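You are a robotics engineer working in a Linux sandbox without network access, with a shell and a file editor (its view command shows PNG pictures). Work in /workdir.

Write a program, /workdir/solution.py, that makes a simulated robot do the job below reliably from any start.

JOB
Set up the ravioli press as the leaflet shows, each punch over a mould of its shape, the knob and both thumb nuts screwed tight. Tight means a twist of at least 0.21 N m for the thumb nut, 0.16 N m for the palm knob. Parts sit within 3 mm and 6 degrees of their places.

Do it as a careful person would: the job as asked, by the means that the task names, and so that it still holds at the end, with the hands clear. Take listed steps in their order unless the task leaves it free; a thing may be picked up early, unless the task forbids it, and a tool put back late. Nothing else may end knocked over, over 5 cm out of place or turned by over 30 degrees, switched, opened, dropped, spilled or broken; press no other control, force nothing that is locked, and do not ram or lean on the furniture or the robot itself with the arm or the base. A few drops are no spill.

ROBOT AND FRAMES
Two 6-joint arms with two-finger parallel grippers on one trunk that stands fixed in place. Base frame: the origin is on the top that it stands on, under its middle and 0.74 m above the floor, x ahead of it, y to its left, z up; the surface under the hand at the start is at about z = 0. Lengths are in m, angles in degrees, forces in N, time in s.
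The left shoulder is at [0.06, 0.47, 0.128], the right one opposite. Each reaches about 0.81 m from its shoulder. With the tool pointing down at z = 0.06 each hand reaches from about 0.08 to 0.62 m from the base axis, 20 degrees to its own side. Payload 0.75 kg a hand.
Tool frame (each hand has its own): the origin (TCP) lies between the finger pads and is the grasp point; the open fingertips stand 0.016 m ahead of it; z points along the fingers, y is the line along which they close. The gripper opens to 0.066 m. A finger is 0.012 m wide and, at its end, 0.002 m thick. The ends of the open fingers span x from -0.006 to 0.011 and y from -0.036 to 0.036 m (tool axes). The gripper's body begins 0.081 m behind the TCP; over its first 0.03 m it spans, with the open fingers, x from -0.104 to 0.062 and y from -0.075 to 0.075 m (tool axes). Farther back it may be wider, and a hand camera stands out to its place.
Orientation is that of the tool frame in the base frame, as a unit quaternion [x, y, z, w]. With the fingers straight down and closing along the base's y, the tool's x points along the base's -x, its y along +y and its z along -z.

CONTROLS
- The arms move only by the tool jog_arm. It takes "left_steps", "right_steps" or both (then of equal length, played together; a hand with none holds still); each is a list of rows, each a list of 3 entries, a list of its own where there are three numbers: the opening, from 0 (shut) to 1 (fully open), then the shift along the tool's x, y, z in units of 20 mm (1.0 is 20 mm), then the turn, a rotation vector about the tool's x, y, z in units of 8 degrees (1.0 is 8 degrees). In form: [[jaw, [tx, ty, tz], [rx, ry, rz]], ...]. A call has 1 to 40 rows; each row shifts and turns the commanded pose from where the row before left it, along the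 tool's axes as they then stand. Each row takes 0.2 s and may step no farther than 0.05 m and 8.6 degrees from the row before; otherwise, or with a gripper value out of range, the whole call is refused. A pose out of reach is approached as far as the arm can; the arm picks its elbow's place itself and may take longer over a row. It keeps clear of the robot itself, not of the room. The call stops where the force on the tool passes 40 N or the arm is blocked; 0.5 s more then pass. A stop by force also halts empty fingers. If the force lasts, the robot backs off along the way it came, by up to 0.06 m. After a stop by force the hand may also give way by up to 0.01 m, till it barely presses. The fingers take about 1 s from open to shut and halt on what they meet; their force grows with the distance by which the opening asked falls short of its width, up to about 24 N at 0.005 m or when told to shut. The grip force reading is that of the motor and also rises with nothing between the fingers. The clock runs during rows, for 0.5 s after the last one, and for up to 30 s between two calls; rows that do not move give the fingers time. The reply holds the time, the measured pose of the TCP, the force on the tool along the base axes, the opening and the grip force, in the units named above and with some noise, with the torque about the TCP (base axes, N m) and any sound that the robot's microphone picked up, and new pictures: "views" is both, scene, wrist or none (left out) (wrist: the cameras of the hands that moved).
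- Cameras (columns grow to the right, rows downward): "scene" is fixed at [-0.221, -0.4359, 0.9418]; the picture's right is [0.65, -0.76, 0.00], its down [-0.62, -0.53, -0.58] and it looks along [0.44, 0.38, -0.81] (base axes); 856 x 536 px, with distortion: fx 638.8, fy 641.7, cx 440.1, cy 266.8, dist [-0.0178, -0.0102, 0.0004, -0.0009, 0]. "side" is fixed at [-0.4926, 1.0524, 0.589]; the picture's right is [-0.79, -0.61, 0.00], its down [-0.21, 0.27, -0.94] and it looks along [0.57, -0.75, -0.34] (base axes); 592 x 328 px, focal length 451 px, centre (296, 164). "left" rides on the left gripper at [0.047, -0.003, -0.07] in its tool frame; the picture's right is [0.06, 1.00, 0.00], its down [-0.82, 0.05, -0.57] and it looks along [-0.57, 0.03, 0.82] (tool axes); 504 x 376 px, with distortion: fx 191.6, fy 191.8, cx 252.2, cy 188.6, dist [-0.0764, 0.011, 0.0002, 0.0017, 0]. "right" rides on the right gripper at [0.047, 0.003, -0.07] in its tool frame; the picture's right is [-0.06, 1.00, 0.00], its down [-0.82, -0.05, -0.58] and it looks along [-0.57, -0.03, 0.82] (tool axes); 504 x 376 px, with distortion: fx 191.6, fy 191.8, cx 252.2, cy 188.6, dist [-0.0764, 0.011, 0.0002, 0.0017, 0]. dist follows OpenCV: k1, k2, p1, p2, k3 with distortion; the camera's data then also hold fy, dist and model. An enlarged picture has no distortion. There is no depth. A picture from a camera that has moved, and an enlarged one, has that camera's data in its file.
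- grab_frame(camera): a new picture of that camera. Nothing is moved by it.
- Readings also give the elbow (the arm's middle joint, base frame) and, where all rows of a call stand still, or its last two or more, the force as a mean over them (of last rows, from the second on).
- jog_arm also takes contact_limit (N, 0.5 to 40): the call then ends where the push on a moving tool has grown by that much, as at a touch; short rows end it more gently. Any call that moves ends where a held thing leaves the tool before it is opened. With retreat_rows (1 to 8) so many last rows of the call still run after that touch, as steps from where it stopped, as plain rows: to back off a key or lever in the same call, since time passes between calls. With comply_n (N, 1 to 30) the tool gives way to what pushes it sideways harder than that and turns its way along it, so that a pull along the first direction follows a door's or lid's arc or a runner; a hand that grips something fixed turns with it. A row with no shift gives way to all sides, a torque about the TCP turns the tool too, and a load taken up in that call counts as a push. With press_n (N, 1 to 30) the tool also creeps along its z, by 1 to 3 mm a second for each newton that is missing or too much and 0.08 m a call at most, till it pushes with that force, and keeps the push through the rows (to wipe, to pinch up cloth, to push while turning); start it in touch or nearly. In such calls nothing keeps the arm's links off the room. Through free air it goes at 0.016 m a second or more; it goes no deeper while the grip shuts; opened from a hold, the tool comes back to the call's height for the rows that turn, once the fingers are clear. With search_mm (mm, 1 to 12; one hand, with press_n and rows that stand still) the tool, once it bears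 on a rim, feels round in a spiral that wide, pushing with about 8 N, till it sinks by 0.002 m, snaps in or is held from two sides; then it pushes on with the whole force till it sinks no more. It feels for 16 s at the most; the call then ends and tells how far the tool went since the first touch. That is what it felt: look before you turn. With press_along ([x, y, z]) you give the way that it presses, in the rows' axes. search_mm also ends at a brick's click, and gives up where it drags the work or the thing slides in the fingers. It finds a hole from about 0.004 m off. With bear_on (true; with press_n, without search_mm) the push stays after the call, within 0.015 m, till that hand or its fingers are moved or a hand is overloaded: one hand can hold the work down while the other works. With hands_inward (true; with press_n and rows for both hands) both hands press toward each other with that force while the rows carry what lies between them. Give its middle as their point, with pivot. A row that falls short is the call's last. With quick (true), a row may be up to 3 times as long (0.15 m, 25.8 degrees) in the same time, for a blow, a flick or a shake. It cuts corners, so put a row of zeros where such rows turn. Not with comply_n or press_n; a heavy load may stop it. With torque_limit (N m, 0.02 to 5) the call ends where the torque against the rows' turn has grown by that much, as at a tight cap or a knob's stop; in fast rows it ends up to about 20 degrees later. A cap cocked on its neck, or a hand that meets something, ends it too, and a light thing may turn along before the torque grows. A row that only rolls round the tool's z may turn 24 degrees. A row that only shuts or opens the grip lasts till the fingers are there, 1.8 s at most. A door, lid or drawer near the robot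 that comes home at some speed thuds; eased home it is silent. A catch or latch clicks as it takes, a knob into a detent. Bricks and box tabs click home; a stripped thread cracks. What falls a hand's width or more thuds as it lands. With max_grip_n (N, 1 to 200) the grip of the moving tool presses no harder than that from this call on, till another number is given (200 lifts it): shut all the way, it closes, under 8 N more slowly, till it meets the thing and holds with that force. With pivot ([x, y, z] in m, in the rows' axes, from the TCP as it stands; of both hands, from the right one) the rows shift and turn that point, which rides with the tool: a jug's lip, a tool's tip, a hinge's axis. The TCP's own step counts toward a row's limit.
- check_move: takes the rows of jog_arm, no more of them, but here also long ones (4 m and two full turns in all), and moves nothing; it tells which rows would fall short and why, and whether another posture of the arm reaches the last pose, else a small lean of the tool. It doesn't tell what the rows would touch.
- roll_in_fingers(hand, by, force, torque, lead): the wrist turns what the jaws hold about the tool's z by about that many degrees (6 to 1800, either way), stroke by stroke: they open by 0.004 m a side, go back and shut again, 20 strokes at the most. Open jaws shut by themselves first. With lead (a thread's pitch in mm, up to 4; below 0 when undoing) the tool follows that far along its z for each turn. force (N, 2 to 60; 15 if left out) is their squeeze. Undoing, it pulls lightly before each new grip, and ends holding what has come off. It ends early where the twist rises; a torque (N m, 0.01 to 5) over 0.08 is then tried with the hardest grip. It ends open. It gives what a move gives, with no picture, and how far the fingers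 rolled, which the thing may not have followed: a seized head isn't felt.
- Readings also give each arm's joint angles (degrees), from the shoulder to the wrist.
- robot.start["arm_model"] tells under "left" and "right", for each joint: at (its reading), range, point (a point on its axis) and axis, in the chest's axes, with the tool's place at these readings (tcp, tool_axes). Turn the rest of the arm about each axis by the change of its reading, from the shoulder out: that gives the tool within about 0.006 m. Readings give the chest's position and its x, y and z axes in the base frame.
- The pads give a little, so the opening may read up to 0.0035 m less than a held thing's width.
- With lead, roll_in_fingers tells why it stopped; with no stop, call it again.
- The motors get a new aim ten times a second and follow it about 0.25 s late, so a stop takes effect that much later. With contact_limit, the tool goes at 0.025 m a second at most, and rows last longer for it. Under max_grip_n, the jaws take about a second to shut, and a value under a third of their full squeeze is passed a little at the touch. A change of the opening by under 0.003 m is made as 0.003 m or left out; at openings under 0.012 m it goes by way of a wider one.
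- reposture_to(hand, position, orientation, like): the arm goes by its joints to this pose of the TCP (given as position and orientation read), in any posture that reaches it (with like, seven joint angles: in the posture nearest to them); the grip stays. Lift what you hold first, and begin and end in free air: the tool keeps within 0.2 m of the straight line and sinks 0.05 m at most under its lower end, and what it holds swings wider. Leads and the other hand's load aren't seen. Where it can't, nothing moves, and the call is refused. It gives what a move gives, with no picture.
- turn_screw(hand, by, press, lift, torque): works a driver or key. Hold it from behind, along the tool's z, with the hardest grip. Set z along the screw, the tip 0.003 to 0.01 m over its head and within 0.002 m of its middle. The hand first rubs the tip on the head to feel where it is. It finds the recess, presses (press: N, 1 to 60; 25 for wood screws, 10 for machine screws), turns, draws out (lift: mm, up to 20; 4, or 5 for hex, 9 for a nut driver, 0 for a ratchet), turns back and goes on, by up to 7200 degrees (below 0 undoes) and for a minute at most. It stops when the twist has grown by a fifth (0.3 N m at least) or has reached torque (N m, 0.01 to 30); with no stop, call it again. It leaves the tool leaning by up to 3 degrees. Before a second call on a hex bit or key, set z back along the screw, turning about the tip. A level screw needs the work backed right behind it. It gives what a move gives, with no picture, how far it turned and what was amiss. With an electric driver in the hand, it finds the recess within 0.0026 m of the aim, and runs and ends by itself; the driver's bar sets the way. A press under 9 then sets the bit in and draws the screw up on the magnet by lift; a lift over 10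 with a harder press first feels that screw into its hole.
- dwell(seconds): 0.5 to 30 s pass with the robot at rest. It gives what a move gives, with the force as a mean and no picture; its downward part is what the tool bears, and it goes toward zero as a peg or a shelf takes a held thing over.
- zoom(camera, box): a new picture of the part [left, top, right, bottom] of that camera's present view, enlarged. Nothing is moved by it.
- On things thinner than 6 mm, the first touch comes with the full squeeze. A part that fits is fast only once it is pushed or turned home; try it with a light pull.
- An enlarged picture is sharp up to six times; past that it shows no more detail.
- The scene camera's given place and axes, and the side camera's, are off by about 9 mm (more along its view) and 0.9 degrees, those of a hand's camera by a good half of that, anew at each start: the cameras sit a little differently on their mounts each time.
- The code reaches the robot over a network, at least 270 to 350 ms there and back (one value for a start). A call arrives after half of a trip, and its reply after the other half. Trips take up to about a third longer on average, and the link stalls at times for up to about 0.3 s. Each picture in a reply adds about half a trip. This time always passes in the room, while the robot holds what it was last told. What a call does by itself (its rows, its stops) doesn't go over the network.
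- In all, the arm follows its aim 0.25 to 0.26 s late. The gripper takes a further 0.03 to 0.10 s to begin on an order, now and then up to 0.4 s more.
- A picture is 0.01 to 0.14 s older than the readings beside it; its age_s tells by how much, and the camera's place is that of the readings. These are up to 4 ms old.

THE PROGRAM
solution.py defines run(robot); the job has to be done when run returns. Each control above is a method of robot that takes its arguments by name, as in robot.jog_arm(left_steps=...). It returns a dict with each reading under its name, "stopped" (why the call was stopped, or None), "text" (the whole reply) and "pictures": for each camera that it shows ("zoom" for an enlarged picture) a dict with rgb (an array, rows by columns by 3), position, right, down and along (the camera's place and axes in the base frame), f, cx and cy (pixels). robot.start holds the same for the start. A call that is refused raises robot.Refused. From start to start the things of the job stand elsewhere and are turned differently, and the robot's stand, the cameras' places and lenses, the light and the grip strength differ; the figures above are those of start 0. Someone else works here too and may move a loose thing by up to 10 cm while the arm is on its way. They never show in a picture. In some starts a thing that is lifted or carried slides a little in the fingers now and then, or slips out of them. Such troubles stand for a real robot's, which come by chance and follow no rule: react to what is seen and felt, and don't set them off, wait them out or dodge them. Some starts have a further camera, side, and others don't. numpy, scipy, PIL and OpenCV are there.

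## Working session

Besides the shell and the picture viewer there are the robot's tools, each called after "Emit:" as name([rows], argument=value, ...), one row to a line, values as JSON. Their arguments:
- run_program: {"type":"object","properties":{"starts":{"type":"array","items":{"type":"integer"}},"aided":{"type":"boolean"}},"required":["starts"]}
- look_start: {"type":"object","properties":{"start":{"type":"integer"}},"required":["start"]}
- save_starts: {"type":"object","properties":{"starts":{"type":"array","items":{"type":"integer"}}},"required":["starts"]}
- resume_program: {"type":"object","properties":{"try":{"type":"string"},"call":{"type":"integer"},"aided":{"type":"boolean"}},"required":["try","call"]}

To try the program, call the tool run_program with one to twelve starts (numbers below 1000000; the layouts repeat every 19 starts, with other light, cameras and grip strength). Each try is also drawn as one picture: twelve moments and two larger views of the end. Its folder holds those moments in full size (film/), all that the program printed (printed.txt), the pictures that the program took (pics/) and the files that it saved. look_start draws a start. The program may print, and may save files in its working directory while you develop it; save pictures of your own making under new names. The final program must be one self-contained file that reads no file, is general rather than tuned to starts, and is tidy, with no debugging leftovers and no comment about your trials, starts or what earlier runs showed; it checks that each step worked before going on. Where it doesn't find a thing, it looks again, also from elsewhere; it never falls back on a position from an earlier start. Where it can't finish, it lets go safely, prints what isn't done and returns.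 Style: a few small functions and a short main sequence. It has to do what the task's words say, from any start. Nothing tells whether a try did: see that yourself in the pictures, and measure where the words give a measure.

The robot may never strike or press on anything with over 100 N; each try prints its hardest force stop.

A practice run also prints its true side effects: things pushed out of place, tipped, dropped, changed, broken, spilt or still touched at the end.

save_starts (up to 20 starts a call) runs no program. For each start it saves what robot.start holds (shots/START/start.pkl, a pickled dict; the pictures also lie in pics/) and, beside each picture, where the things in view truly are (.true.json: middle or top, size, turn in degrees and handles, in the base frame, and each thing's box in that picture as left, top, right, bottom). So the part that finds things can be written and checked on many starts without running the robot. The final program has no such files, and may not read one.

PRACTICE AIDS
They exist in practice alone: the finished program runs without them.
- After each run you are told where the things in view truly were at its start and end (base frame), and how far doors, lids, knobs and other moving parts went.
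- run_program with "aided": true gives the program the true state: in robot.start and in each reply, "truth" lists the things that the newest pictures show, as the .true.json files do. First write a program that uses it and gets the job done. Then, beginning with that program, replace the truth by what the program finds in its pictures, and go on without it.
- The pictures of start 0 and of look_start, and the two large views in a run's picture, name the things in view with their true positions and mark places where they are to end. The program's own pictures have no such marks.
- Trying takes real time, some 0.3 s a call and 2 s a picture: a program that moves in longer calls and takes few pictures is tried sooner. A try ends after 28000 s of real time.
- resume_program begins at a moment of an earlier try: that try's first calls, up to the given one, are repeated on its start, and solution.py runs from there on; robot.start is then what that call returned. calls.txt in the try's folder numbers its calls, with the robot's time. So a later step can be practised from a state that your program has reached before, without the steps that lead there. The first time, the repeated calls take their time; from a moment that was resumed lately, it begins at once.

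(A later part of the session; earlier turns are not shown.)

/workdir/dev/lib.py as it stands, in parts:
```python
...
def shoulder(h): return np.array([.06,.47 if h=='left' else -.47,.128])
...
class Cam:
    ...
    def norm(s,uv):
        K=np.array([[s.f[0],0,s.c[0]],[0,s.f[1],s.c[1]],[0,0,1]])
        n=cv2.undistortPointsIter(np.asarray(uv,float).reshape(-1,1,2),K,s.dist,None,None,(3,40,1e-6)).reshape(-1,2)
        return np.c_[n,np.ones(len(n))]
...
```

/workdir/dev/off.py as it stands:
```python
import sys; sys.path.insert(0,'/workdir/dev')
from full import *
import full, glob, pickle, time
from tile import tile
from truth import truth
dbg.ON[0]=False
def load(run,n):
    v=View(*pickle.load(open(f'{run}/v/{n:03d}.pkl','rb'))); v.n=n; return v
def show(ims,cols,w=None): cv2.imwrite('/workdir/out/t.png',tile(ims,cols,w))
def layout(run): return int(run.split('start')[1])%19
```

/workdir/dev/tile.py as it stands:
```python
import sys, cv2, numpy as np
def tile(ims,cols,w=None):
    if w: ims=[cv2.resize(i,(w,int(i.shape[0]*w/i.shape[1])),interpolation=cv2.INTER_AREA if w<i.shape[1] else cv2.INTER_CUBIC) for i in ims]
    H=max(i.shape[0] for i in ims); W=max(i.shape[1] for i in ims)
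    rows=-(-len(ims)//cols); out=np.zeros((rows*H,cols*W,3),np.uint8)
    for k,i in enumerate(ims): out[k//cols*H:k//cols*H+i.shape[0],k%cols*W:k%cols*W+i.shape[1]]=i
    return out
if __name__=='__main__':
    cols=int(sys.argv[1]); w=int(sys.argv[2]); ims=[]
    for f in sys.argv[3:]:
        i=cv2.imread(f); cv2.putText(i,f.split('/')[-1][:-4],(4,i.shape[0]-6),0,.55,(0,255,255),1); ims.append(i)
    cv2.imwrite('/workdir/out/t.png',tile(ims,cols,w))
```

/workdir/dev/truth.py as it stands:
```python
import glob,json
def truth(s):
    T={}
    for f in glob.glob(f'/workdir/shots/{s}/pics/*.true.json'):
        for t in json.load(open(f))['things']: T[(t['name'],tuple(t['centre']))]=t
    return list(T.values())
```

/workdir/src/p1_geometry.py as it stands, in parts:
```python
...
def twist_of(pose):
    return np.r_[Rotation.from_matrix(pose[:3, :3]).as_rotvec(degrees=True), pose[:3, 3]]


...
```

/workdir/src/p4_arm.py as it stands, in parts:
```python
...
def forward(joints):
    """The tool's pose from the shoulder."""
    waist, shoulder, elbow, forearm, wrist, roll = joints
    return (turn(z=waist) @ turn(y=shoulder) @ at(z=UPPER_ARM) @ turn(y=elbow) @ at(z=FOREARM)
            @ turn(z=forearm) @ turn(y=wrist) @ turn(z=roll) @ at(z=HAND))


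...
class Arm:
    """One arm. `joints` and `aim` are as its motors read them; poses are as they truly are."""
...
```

```bash
cd /workdir && awk -F'[][ ]' '$2>=223 && $2<=375' runs/014_start69/log.txt | grep -v settle | cut -c1-130 | head -60; grep -A3 "plan carrier" runs/014_start69/log.txt | head -4 | cut -c1-150; python dev/tile.py 4 400 $(ls runs/014_start69/d/0{55,68,69,70,71,72}_*.jpg runs/014_start69/d/14{2,3}_*.jpg)
```

```text
[223 325s] SEAT 60 square mould 0.84 [-0.51  0.34 -0.05  0.74  0.25  1.83]
[223 325s] SAVED 223 413.10 5
[223 325s] plan square mould [ 551.65 -367.69    9.87] 0.13 (np.float64(11.516899046075892), 'right', 8)
[223 325s]  travel right 100 [ 552.95 -367.41   59.17] [10.97 40.42 70.55  2.81 59.8  -2.13]
[225 329s]   measure 0.87 [1.84 0.13 0.45] 0.26
[230 334s]   grip 41.80 [-0.12 -0.3   0.   -0.32  0.03 -0.34]
[231 336s]  travel right 120 [345.09  60.45  68.69] [ 59.59  65.22  23.65   7.07  82.62 -31.83]
[233 343s]   load 62 0.89 [ 0.4  -0.09  0.15  0.91 -0.42  0.54] 41.80
[234 344s]   drift 63 0.54 [-0.01 -0.01  0.01  0.96  1.77  0.16]
[244 359s]   lower -2 [-0.39 -0.92 -0.33  0.67 -0.53  3.08] [12.4, 20.8, 3.5]
[246 361s]   load 64 0.89 [0.12 0.13 0.1  0.02 0.13 0.3 ] 41.80
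[247 362s]   drift 65 0.51 [0.   0.01 0.   0.91 1.09 0.64]
[252 370s]   lower -2 [-0.75 -1.18  0.17  0.46 -0.28  2.89] [12.6, 20.4, 2.7]
[254 372s]   load 66 0.87 [-0.1  -0.08  0.05  0.01  0.41  0.24] 41.80
[255 373s]   drift 67 0.49 [ 0.   -0.01  0.02  1.01  1.2   0.35]
[267 391s]   lower -2 [ 0.06 -0.07  0.04  0.29  0.62  2.46] [-5.8, -9.4, 0.2]
[271 394s] SEAT 68 square mould 0.66 [ 4.07 -0.4  -0.3   0.74  2.8   2.28]
[271 394s] SAVED 271 491.10 6
[271 395s] plan spring [190.12 180.49  24.9 ] 3.22 (np.float64(8.04511334827652), 'right', 28)
[271 395s]  travel right 120 [188.28 178.69  86.95] [79.53 63.56 26.94 -2.52 62.17  3.82]
[273 398s]   measure 0.57 [1.36 5.91 0.23] 3.70
[284 408s]   grip 18.10 [ 0.07  0.07 -0.2   0.61  0.12  0.1 ]
[285 410s]  travel right 120 [ 372.97 -118.64  189.62] [48.37 16.14 85.04  0.22 49.63  3.11]
[287 414s]   load 70 0.68 [ 1.4  -1.89 -0.01  3.33  0.05 -1.41] 18.10
[288 415s]   drift 71 0.78 [ 0.03 -0.03  0.03  0.25 -0.23  0.57]
[296 426s]   lower 82 [ 0.09 -1.18 -0.16  2.46 -0.54 84.34] [2.3, 3.0, 6.2]
[297 428s]   lower 70 [-0.04 -0.62 -0.17  1.59 -0.73 72.48] [3.2, 5.1, 5.5]
[298 430s]   lower 58 [ 0.1  -1.05 -0.1   2.9  -0.1  63.09] [2.6, 5.4, 5.4]
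[300 433s]   load 72 0.65 [-0.55 -4.96  0.23  3.9   0.43  0.53] 18.10
[301 433s]   drift 73 0.78 [ 0.04 -0.02  0.03  0.03 -0.38  0.73]
[309 444s]   lower 82 [ 0.2  -0.05 -0.28 -0.54 -0.11 83.96] [-1.2, -1.9, 3.3]
[310 445s]   lower 70 [ 0.04 -0.58 -0.31  1.76 -0.51 73.83] [4.8, 5.3, 5.5]
[311 447s]   lower 58 [-0.02 -1.05 -0.06  2.07  0.13 63.56] [4.3, 4.9, 6.7]
[313 450s]   load 74 0.63 [-0.15 -6.47  0.09  4.76  0.28  0.48] 17.80
[314 451s]   drift 75 0.80 [ 0.05 -0.02  0.05 -0.   -0.32  0.63]
[320 459s]   lower 82 [-0.01 -0.21 -0.29  0.09 -0.7  83.29] [3.2, 3.1, 6.0]
[321 461s]   lower 70 [ 0.11 -1.23 -0.09  1.47 -0.72 72.75] [1.9, 3.4, 4.7]
[322 462s]   lower 58 [ 0.12 -0.97 -0.19  1.5  -0.64 64.97] [0.4, 0.4, 7.6]
[324 465s]   load 76 0.62 [-0.22 -0.5   0.07  1.97  0.48 -1.96] 17.80
[325 466s]   drift 77 0.82 [ 0.01  0.    0.03  0.01 -0.45  0.68]
[331 475s]   lower 82 [ 0.03 -0.89  0.04  0.5  -0.62 81.69] [3.8, 5.3, 4.2]
[332 476s]   lower 70 [ 0.06 -0.76  0.31  2.7  -0.47 73.9 ] [2.3, 2.1, 3.7]
[333 478s]   lower 58 [-0.   -0.74  0.18  2.69 -0.81 62.74] [3.6, 3.5, 8.2]
[335 481s]   load 78 0.64 [-0.36  0.45  0.02  1.69  0.44 -1.81] 17.80
[336 482s]   drift 79 0.81 [ 0.01  0.    0.01  0.06 -0.14  0.85]
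[353 506s]   lower 82 [ 0.03 -1.37 -0.37  1.46  0.31 86.25] [1.6, 2.0, 4.1]
[354 507s]   lower 70 [-0.17 -1.17  0.03  2.69  0.02 77.38] [-0.7, -1.4, 1.7]
[356 510s]   load 80 0.66 [ 0.23 -5.99 -0.02  3.17  0.43  1.93] 17.80
[357 511s]   drift 81 0.82 [ 0.03 -0.02  0.    0.15 -0.26  0.41]
[367 525s]   lower 82 [ 0.05 -1.4   0.18  3.72 -1.21 86.68] [2.6, 4.4, 5.8]
[368 527s] SETBACK spring it did not go in
[368 527s]  travel right 80 [ 375.2  -120.84  228.98] [47.89 26.27 59.94  1.03 81.58  3.51]
[369 528s]  travel right 120 [225.61 -22.25  77.81] [71.71 33.7  78.18 -4.87 58.25 31.36]
[371 532s]   load 82 0.74 [ 0.42 -6.96  0.16  2.63  0.65 -1.67] 17.80
[637 927s] plan carrier [158.96 290.77  12.8 ] 0.38 (np.float64(2.0463289504460085), 'left', 12)
[637 927s]  travel left 80 [159.45 290.93  65.31] [-72.41 -11.87 135.62  15.89  51.78 -80.64]
[639 930s]   measure 0.07 [0.43 0.26 0.25] 0.38
[639 930s] SETBACK carrier it was not where it had been
```

View /workdir/out/t.png

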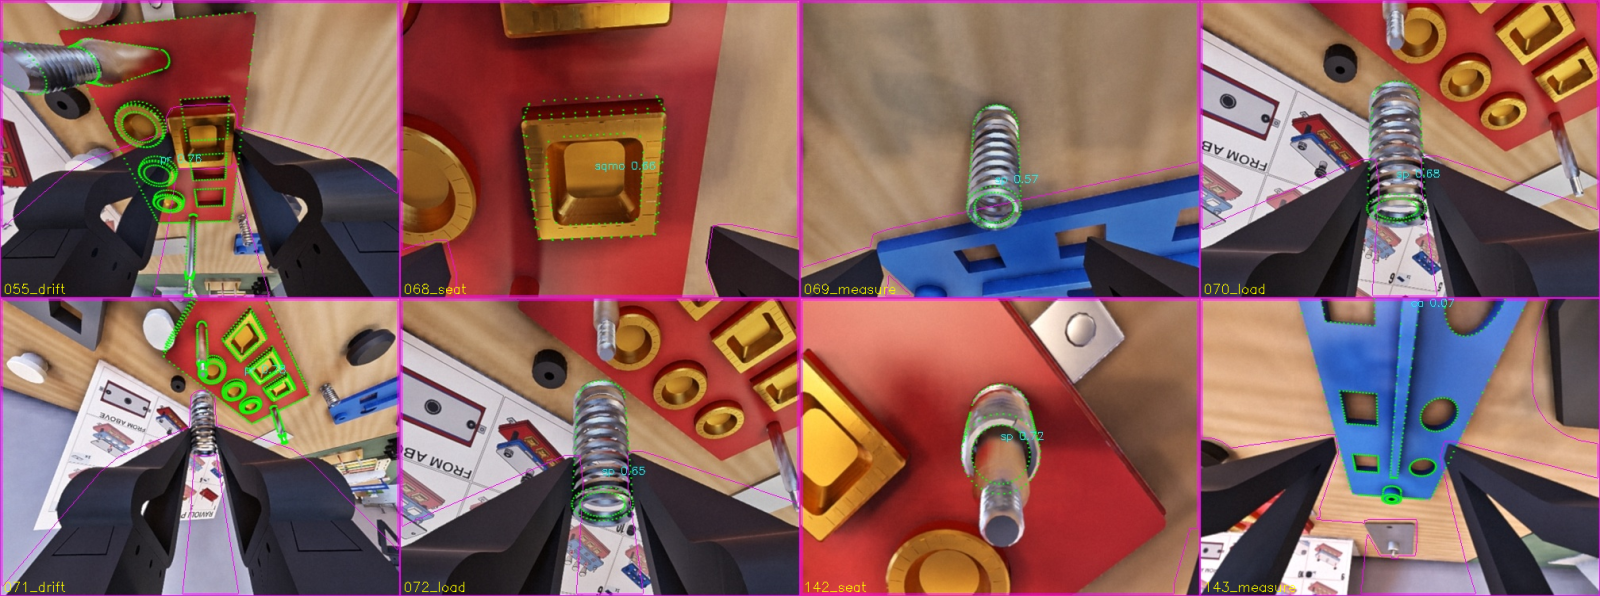

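```bash
cd /workdir && cat > /tmp/a.py <<'E'
import numpy as np, cv2
R=[]
for s in (69,83):
    a=np.loadtxt(f'runs/014_start{s}/raw.txt')
    for side in (1,-1):
        b=a[a[:,1]==side]
        for p,c in zip(b,b[1:]): R.append(np.r_[s,side,c[2],c[3:9],c[9:15],p[3:9],p[9:15]])
R=np.array(R); aim,q,aim0,q0=R[:,3:9],R[:,9:15],R[:,15:21],R[:,21:27]
im=np.full((900,1560,3),255,np.uint8)
for j in range(6):
    ox,oy=j%3*520+260,j//3*450+225; off=-1.7 if j==1 else 0
    for k in range(-3,4):
        cv2.line(im,(ox+k*80,oy-220),(ox+k*80,oy+220),(220,220,220) if k else (120,120,120)); cv2.line(im,(ox-250,oy+k*70),(ox+250,oy+k*70),(220,220,220) if k else (120,120,120))
    for i in range(len(R)):
        if R[i,2]<4: continue
        x=np.clip(aim[i,j]-q0[i,j]-off,-3.1,3.1); y=np.clip(aim[i,j]-q[i,j]-off,-3,3)/(2 if j==1 else 1)
        col={(69,1):(255,0,0),(69,-1):(0,0,255),(83,1):(0,160,0),(83,-1):(0,0,0)}[R[i,0],R[i,1]]
        cv2.circle(im,(int(ox+x*80),int(oy-y*140)),1,col,-1)
    cv2.putText(im,'joint %d'%j,(ox-240,oy-200),0,.6,(0,0,0))
cv2.imwrite('out/t.png',im)
E
python /tmp/a.py
```

```text
(no output)
```

View /workdir/out/t.png

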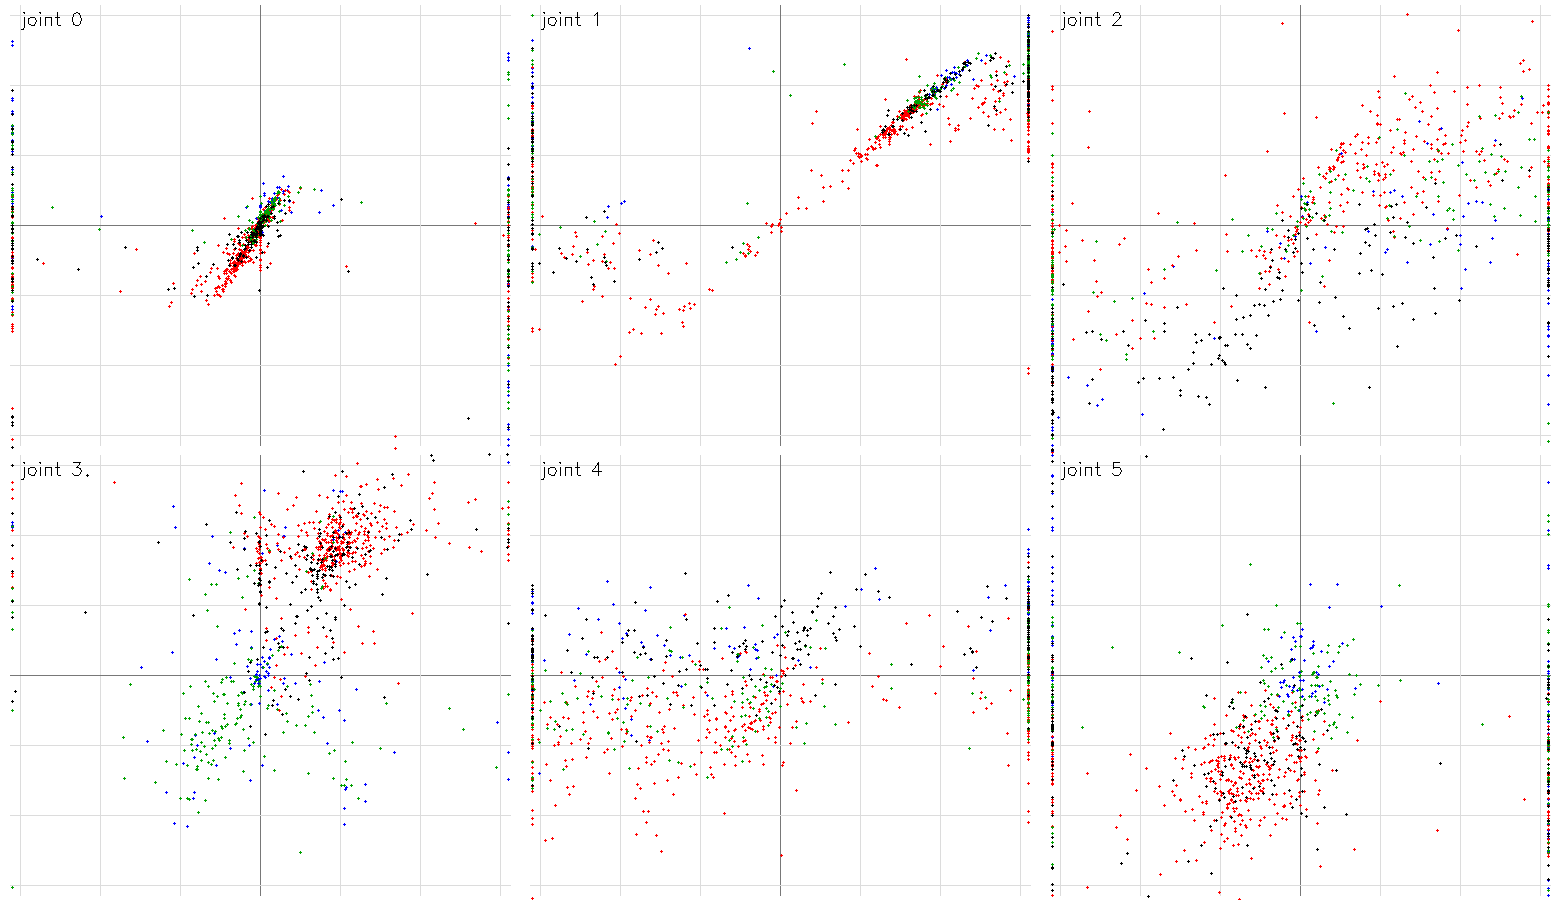

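```bash
cd /workdir && cat > /tmp/a.py <<'E'
import sys; sys.path.insert(0,'/workdir/dev')
from off import *
D=[];M=[];M2=[];P=[]
for f in sorted(glob.glob('shots/*/start.pkl')):
    d=pickle.load(open(f,'rb'))
    class R: start=d
    for h in ('left','right'):
        a=Arm(R,h); q=np.delete(d[h+'_joint angles'],2)
        D.append(a.joints-q); P.append(twist_of(inv(a.shoulder@forward(q))@a.reading))
D=np.array(D);P=np.array(P); print(D.mean(0),D.std(0)); print(P.mean(0),P.std(0))
print(d['left_orientation'],d['left_position'],d['left_joint angles'],d['pictures']['left']['position'],d['pictures']['left']['right'])
# reading against the picture that follows it
import re
for s in (69,83):
    a=np.loadtxt(f'runs/014_start{s}/raw.txt'); d=pickle.load(open(f'runs/014_start{s}/s/58.pkl','rb'))
    for side,A in zip((1,-1),d['arms']):
        b=a[a[:,1]==side][:12]
        E=np.array([min((r[9:15]-j for r in b),key=norm) for j,_ in A['sightings']]); print(s,side,E.mean(0),E.std(0), 'errors',A['errors'])
E
python /tmp/a.py
```

```text
[-47.48  11.18 -11.17  -0.01  -0.07 -47.44] [54.73  0.11  0.21  0.09  0.12 54.73]
[  -0.57   -0.08    0.05  -38.62 -274.47   19.17] [  0.65   0.06   0.12  13.31 356.96  18.23]
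[0.0, 1.0, 0.005, -0.003] [0.2803, 0.0776, 0.2972] [60.7, 24.3, 0.0, 42.2, 0.1, 114.3, 60.7] [0.23 0.07 0.37] [-0.06  1.    0.01]
69 1 [-0.05 -0.    0.02  0.07 -0.   -0.02] [0.04 0.05 0.08 0.06 0.05 0.05] errors [ 0.46 -0.08 -0.03 -1.83  1.45 -0.09  0.5  -1.01 -0.24 -0.33  0.14  0.06  2.11 -1.28  4.33]
69 -1 [ 0.01 -0.07  0.14 -0.06 -0.12  0.06] [0.03 0.05 0.09 0.05 0.05 0.08] errors [ 0.68 -0.5   0.5  -2.87  1.35  2.1  -0.49  1.01  1.8  -0.03 -0.17 -0.02 -1.72 -0.84 -3.91]
83 1 [-0.04 -0.01  0.04  0.07 -0.02 -0.1 ] [0.07 0.13 0.26 0.15 0.2  0.1 ] errors [ 0.39 -0.32  0.19 -2.42  0.96 -4.37  0.24  1.52  3.16 -0.71 -0.19 -0.2  -5.16 -5.91 -3.47]
83 -1 [-0.01 -0.05  0.1   0.04 -0.08 -0.01] [0.03 0.06 0.1  0.04 0.1  0.06] errors [ 0.16 -0.35  0.47 -0.58  1.88 -2.65 -0.24 -1.52  2.32 -0.11  0.24  0.04  2.22 -0.22  2.8 ]
```

```bash
cd /workdir && grep -E "load|measure" runs/014_start83/log.txt | sed -n 14,40p | cut -c1-100; cat > /tmp/a.py <<'E'
import sys; sys.path.insert(0,'/workdir/dev')
from off import *
ims=[]
for r,n in ((69,69),(69,70),(69,72),(69,82),(83,83),(83,84)):
    v=load(f'runs/014_start{r}',n); ims.append(cv2.resize(v.rgb[70:320,180:320,::-1].astype(np.uint8),None,fx=2,fy=2,interpolation=cv2.INTER_CUBIC))
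show(ims,6)
E
python /tmp/a.py
```

```text
[205 301s]   load 52 0.91 [-0.17 -0.08 -0.07  0.42 -0.94  0.4 ] 41.60
[219 321s]   measure 0.46 [ 0.23  0.33 -0.27] 2.32
[226 332s]   load 56 0.75 [ 1.5  -5.45  0.09  4.04  1.39 -4.61] 18.20
[235 343s]   load 58 0.73 [-0.39  0.84 -0.28 -0.19  0.29 -5.42] 18.20
[249 361s]   load 60 0.73 [ 0.61  0.02 -0.05 -1.05  0.69 -1.21] 18.20
[265 383s]   load 62 0.70 [ 0.9  -0.77  0.21  0.18  0.6  -7.42] 18.20
[275 395s]   load 64 0.69 [ 0.72 -0.51 -0.08  1.18 -0.05  0.12] 18.20
[286 410s]   load 66 0.69 [-0.99  0.21  0.07  0.1  -1.52 -0.38] 18.20
[311 450s]   load 68 0.77 [ 1.93  0.07 -0.18  0.93  1.2  -5.68] 17.90
[350 514s]   measure 0.56 [-0.68  0.16 -0.27] 2.12
[363 529s]   load 84 0.67 [-0.47 -0.08 -0.08 -0.51 -0.72  1.55] 17.90
[384 557s]   measure 0.31 [ 0.44 -3.66  0.09] 90.24
[397 572s]   load 88 0.67 [-0.56 -3.44 -0.02  2.83  1.04 -0.81] 17.90
[406 585s]   measure 0.36 [-1.05 -4.   -1.29] 87.07
[416 602s]   load 90 0.85 [ 0.09  4.85 -0.   -5.64  0.45 -1.77] 17.90
[427 619s]   measure 0.64 [ 6.98 -9.35 -2.04] 4.16
[459 669s]   measure 0.54 [-3.    1.82 -0.04] 1.62
[469 682s]   load 107 0.83 [-0.28 -1.51  0.01  0.    0.02  2.25] 18.20
[487 706s]   measure 0.20 [-0.71  0.37 -0.12] 0.33
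[519 755s]   measure 0.20 [-0.51  0.45  0.06] 0.30
[551 804s]   measure 0.19 [-1.32  0.45  0.14] 0.33
```

View /workdir/out/t.png

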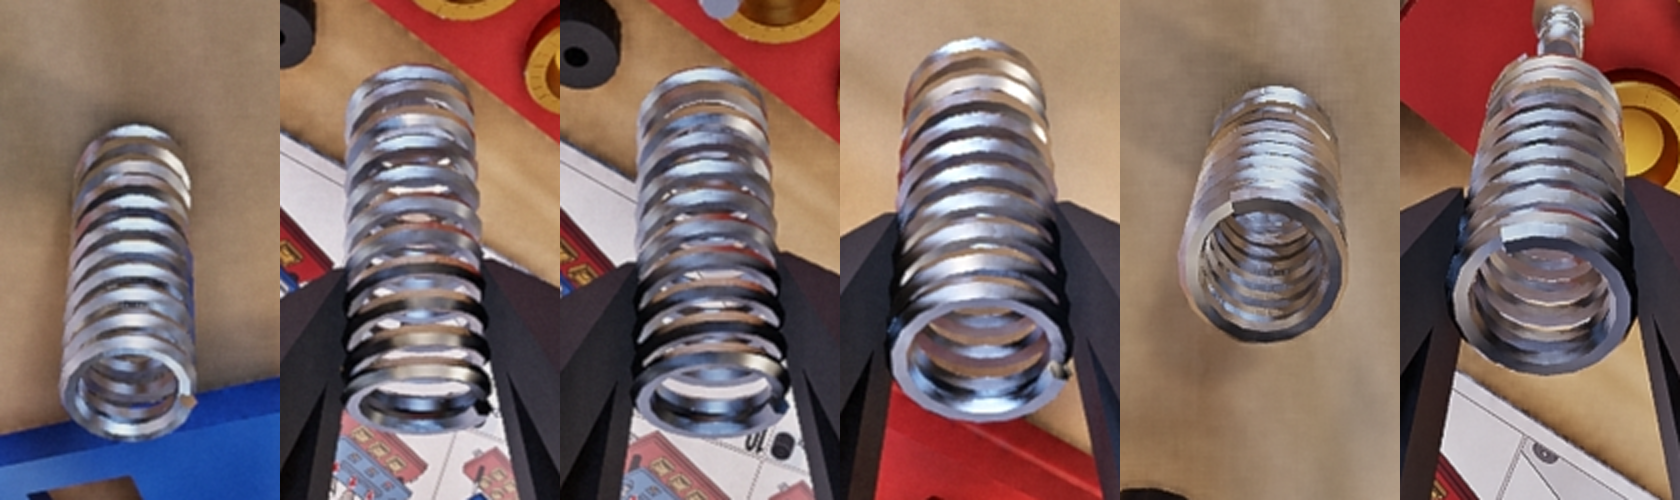

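```bash
cd /workdir && for s in 69 83; do echo == $s; grep -E "plan|relay|load|drift" runs/014_start$s/log.txt | awk '/plan|relay/{n=0; h=($0~/left/)?"L":"R"; k=$4; next} n<2 && k!="spring"{ if(n==0) printf "%s ", h; $1="";$2=""; printf "%s |", $0; n++; if(n==2) print ""}' | cut -c1-170 | head -8; done; cat dev/dims.py | head -45
```

```text
== 69
R   load 30 0.96 [ 0.19 -0.19 -0.08 -0. -1. 0.74] 42.90 |  drift 31 0.81 [ 0.05 -0.03 -0.03 0.08 0.04 -0.17] |
R   load 38 0.97 [-0.1 -0.22 0.1 0.01 -0.58 0.37] 43.30 |  drift 39 0.76 [-0.02 0.03 0.08 0.75 0.5 0.46] |
R   load 48 0.92 [ 0.23 -0.44 0.09 -0.07 -0.74 0.31] 43.70 |L   load 50 0.93 [-0.26 -0.09 0. 0.14 0.66 0.72] 42.90 |  drift 51 0.74 [-0.08 0.04 -0.03 0.17 -0.03 0.17] |
R   load 54 0.88 [-0.05 0. 0.05 0.19 -0.6 0.42] 41.80 |  drift 55 0.76 [-0.02 0.04 0.05 0.19 0.27 -0.17] |
R   load 58 0.93 [ 0.26 -0.02 0.5 0.19 -0.56 0.7 ] 41.80 |  drift 59 0.73 [-0.14 -0.03 0.08 0.55 0.72 0.62] |
R   load 62 0.89 [ 0.4 -0.09 0.15 0.91 -0.42 0.54] 41.80 |  drift 63 0.54 [-0.01 -0.01 0.01 0.96 1.77 0.16] |
== 83
R   load 30 0.92 [ 0.13 0.06 0.08 0.17 -0.66 0.04] 43.20 |  drift 31 0.86 [ 0.08 0.02 0.04 -0.21 -0.26 0.08] |
R   load 34 0.98 [ 0.56 0.36 0. 0.6 -0.45 0.39] 43.20 |R   load 36 0.97 [ 0.08 -0.36 0.1 0.29 -0.67 0.68] 43.50 |  drift 37 0.54 [-0.02 0.02 0.01 0.46 0.27 0.41] |
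L   load 40 0.95 [-0.09 -0.22 0.03 0.14 0.44 0.56] 43.50 |  drift 41 0.75 [-0.03 -0.08 0.05 -0.1 0.56 0.32] |
R   load 44 0.92 [-0.17 0.08 0.14 -0.07 -0.87 0.47] 41.60 |  drift 45 0.73 [-0.04 0.04 0.02 0.29 -0.02 -0.28] |
R   load 48 0.87 [-0.75 -0.1 -0.08 -0.24 -1.13 0.79] 41.60 |  drift 49 0.56 [-0.02 0.01 0.01 -0.63 -1.06 1.1 ] |
R   load 52 0.91 [-0.17 -0.08 -0.07 0.42 -0.94 0.4 ] 41.60 |  drift 53 0.61 [-0.01 -0.01 -0.02 0.61 1.4 -0.06] |
R   load 88 0.67 [-0.56 -3.44 -0.02 2.83 1.04 -0.81] 17.90 |R   load 90 0.85 [ 0.09 4.85 -0. -5.64 0.45 -1.77] 17.90 |
from off import *
def small(run,n,t):
    pic,pose,cov=pickle.load(open(f'{run}/v/{n:03d}.pkl','rb')); k=min(1,norm(pose[:3,3]-t[:3,3])/pic['f']/.35)
    pic=dict(rgb=cv2.resize(pic['rgb'],None,fx=k,fy=k,interpolation=cv2.INTER_AREA),f=pic['f']*k,cx=pic['cx']*k,cy=pic['cy']*k)
    v=View(pic,pose,cov); v.n=n; return v
M={
'round mould':(ROUND_MOULD,lambda a,b,c:[disc(22,a,20-c),disc(b,20,20)],[2,15.4,1]),
'square mould':(SQUARE_MOULD,lambda a,b,c,r,r2:[Block(21,r,a,20-c),Block(b,r2,20,20)],[2,14.5,1,2,4]),
'round punch':(ROUND_PUNCH,lambda h,r,a,c,t:[disc(19,h,t),disc(r,a,h),disc(r,0,a,taper=(c,0))],[27,14,6,4,37.5]),
'square punch':(SQUARE_PUNCH,lambda h,r,a,c,r1,r2,t:[Block(18,r1,h,t),Block(r,r2,a,h),Block(r,5,0,a,taper=(c,0))],[27,13,6,4,2,2,37.5]),
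'thumb nut':(NUT,lambda r,h,a:[disc(r,0,h),disc(a,h,h)],[14.3,16,4.3]),
'knob':(KNOB,lambda r,a,b,c,n,t:[disc(r,a,b),disc(n,0,a),disc(r,b,c,taper=(0,t))],[22,19,31,40,14,5]),
'spring':(SPRING,lambda r,h,a:[disc(r,0,h),disc(a,h,h)],[9.5,50,7]),
'top plate':(PLATE,lambda r,t,b,h,s,o,y:[Block((52,128),r,0,t),disc(b,t,h),disc(s,h,37),*[disc(o,t,t,middle=(0,k*y)) for k in(1,-1)]],[8,5,14,25,5,6.4,113]),
'carrier':(CARRIER,lambda r,t,a,b,c,o,q,u,w,y,px,py:[Block((56,128),r,0,t),Block((a,b),.5,t,c),*[disc(o,t,t,middle=(px,k*py)) for k in(-1,0,1)],*[Block(q,.5,t,t,(-px,k*py)) for k in(-1,0,1)],*[d for k in(1,-1) for d in(disc(u,t,22,middle=(0,k*y)),disc(w,22,22,middle=(0,k*y)))]],[6,10,4,70,21,14.4,13.4,12,6.4,113,31,62]),
'rack':(RACK,lambda a,b,r,h:[Block((a,b),r,0,h)],[60.5,92,4,28]),
'press':(PRESS,lambda a,b,r,c,d,s,o,q,px,py,y,pr,ph,tr,th:[Block((a,b),r,s,24),Block((c,d),r,0,s),*[disc(o,24,24,middle=(px,k*py)) for k in(-1,0,1)],*[Block(q,.5,24,24,(-px,k*py)) for k in(-1,0,1)],*[d for k in(1,-1) for d in(disc(pr,24,ph,middle=(0,k*y)),disc(tr,101,th,middle=(0,k*y)))]],[67,134,3,68,135,12,22.4,21.4,31,62,113,6,96,4,117])}
ims=[]
for name in sys.argv[1:] or M:
    kind,fn,x=M[name]; x=np.array(x,float); x0=x.copy(); D=[]
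    if name=='press':
        for run in glob.glob('../runs/010_start[67][0-4]'):
            P=pickle.load(open(run+'/cal.pkl','rb'))[0]; D+=[[load(run,n),Thing(kind,P)] for n in (5,6,7,18,19,20)]
    for run in glob.glob('../runs/012_*'):
        for n,k,p in pickle.load(open(run+'/close.pkl','rb')):
            if 60<tilt_of(p)<80: k='round punch'
            if k!=name: continue
            v=small(run,n,p); kk=kind._replace(tilts=[74] if 60<tilt_of(p)<80 else [0])
            t=max((fit(v,g,(2,2,5,10,10,2),(12,8,5,3,2)) for g in [*guesses(v,votes_for(v,kind.colour),kk,v.project(Thing(kind,p).centre))]+[Thing(kind,p)]*int(tilt_of(p)<100)),key=lambda t:t.score); D.append([v,t])
    doubt=np.array((2,2,5,10,10,2)); s0=np.mean([t.score for v,t in D])
    for it in range(5):
        H=np.eye(len(x))*2; g=-(x-x0)*2; F=[]
        for v,t0 in D:
            t=fit(v,Thing(kind._replace(blocks=fn(*x)),t0.pose),doubt,(6,4,3,2)); F.append(t); P,d=t.edges(v.eye); U=v.project(P); N=(v.project(P+d/100)-U)[:,::-1]*(1,-1); N/=norm(N,axis=1)[:,None]
            o,w=v.nearest_edges(U,N,5 if it<3 else 3); w=w*(sample(v.blind,U)[0]==0)/(1+(o/(2 if it<3 else 1))**2)**2
            J=[((v.project(Thing(kind._replace(blocks=fn(*(x+e*1e-5))),t.pose).edges(v.eye)[0])-U)*N).sum(1)*1e5 for e in np.eye(len(x))]
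            J+=[((v.project(apply(at(*t.centre)@motion(e/1000)@at(*-t.centre),P))-U)*N).sum(1)*1000 for e in np.diag(doubt)]
            J=np.array(J); A=(J*w)@J.T; b=(J*w)@o; m=len(x); mv=twist_of(at(*-t0.centre)@t.pose@inv(t0.pose)@at(*t0.centre))/doubt; S=A[:m,m:]@inv(A[m:,m:]+np.eye(6)); H+=A[:m,:m]-S@A[m:,:m]; g+=b[:m]-S@(b[m:]-mv)
        x=x+np.linalg.solve(H,g)
    print(name,x,'%.2f'%s0,np.array([t.score for t in F]),'z',np.array([t.points[:,2].min() for t in F]).round(1))
    for (v,_),t in list(zip(D,F))[-6:]:
        im=dbg.draw(v,[t]); ims.append(im)
show(ims,4,480)
```

```bash
cd /workdir && cat > dev/fr4.py <<'E'
import sys; sys.path.insert(0,'/workdir/dev')
from off import *
for run in sys.argv[1:]:
    a=np.loadtxt(run+'/raw.txt')
    for side in (1,-1):
        b=a[a[:,1]==side]; aim,q,q0=b[1:,3:9],b[1:,9:15],b[:-1,9:15]
        r=np.array([norm(forward(x)[:2,3]) for x in q])/500-1; out=f'{run[-2:]} {side:2d}'
        for j in (0,1,2,4):
            m=(abs(q-q0)[:,j]>(.5 if j else .3))&(b[1:,2]>3); s=np.sign(q-q0)[m,j]; y=(aim-q)[m,j]
            X=np.c_[s*0+1,s,r[m],s*r[m]] if j in(1,2) else np.c_[s*0+1,s]
            c=least_squares(lambda c:X@c-y,np.zeros(X.shape[1]),loss='soft_l1',f_scale=.2).x; out+=f' | j{j} {c} {np.median(abs(X@c-y))*1.5:.2f}'
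        print(out)
E
python dev/fr4.py runs/014_start69 runs/014_start83
```

```text
69  1 | j0 [ 0.05 -0.31] 0.69 | j1 [-0.27  0.98 -1.65  0.78] 0.27 | j2 [-0.36  0.38  0.69 -0.15] 0.30 | j4 [0.33 0.15] 0.23
69 -1 | j0 [-0.33  0.08] 0.29 | j1 [-1.09  0.95 -2.09  0.85] 0.32 | j2 [ 0.18  0.34  0.64 -0.28] 0.32 | j4 [-0.24  0.11] 0.29
83  1 | j0 [-0.06 -0.12] 0.59 | j1 [-0.53  1.04 -1.25  0.67] 0.22 | j2 [-0.05  0.3   0.49 -0.24] 0.29 | j4 [-0.11  0.06] 0.28
83 -1 | j0 [-0.2  -0.04] 0.35 | j1 [-0.81  1.1  -1.89  0.89] 0.32 | j2 [-0.67  0.35  0.02 -0.36] 0.35 | j4 [0.22 0.1 ] 0.21
```

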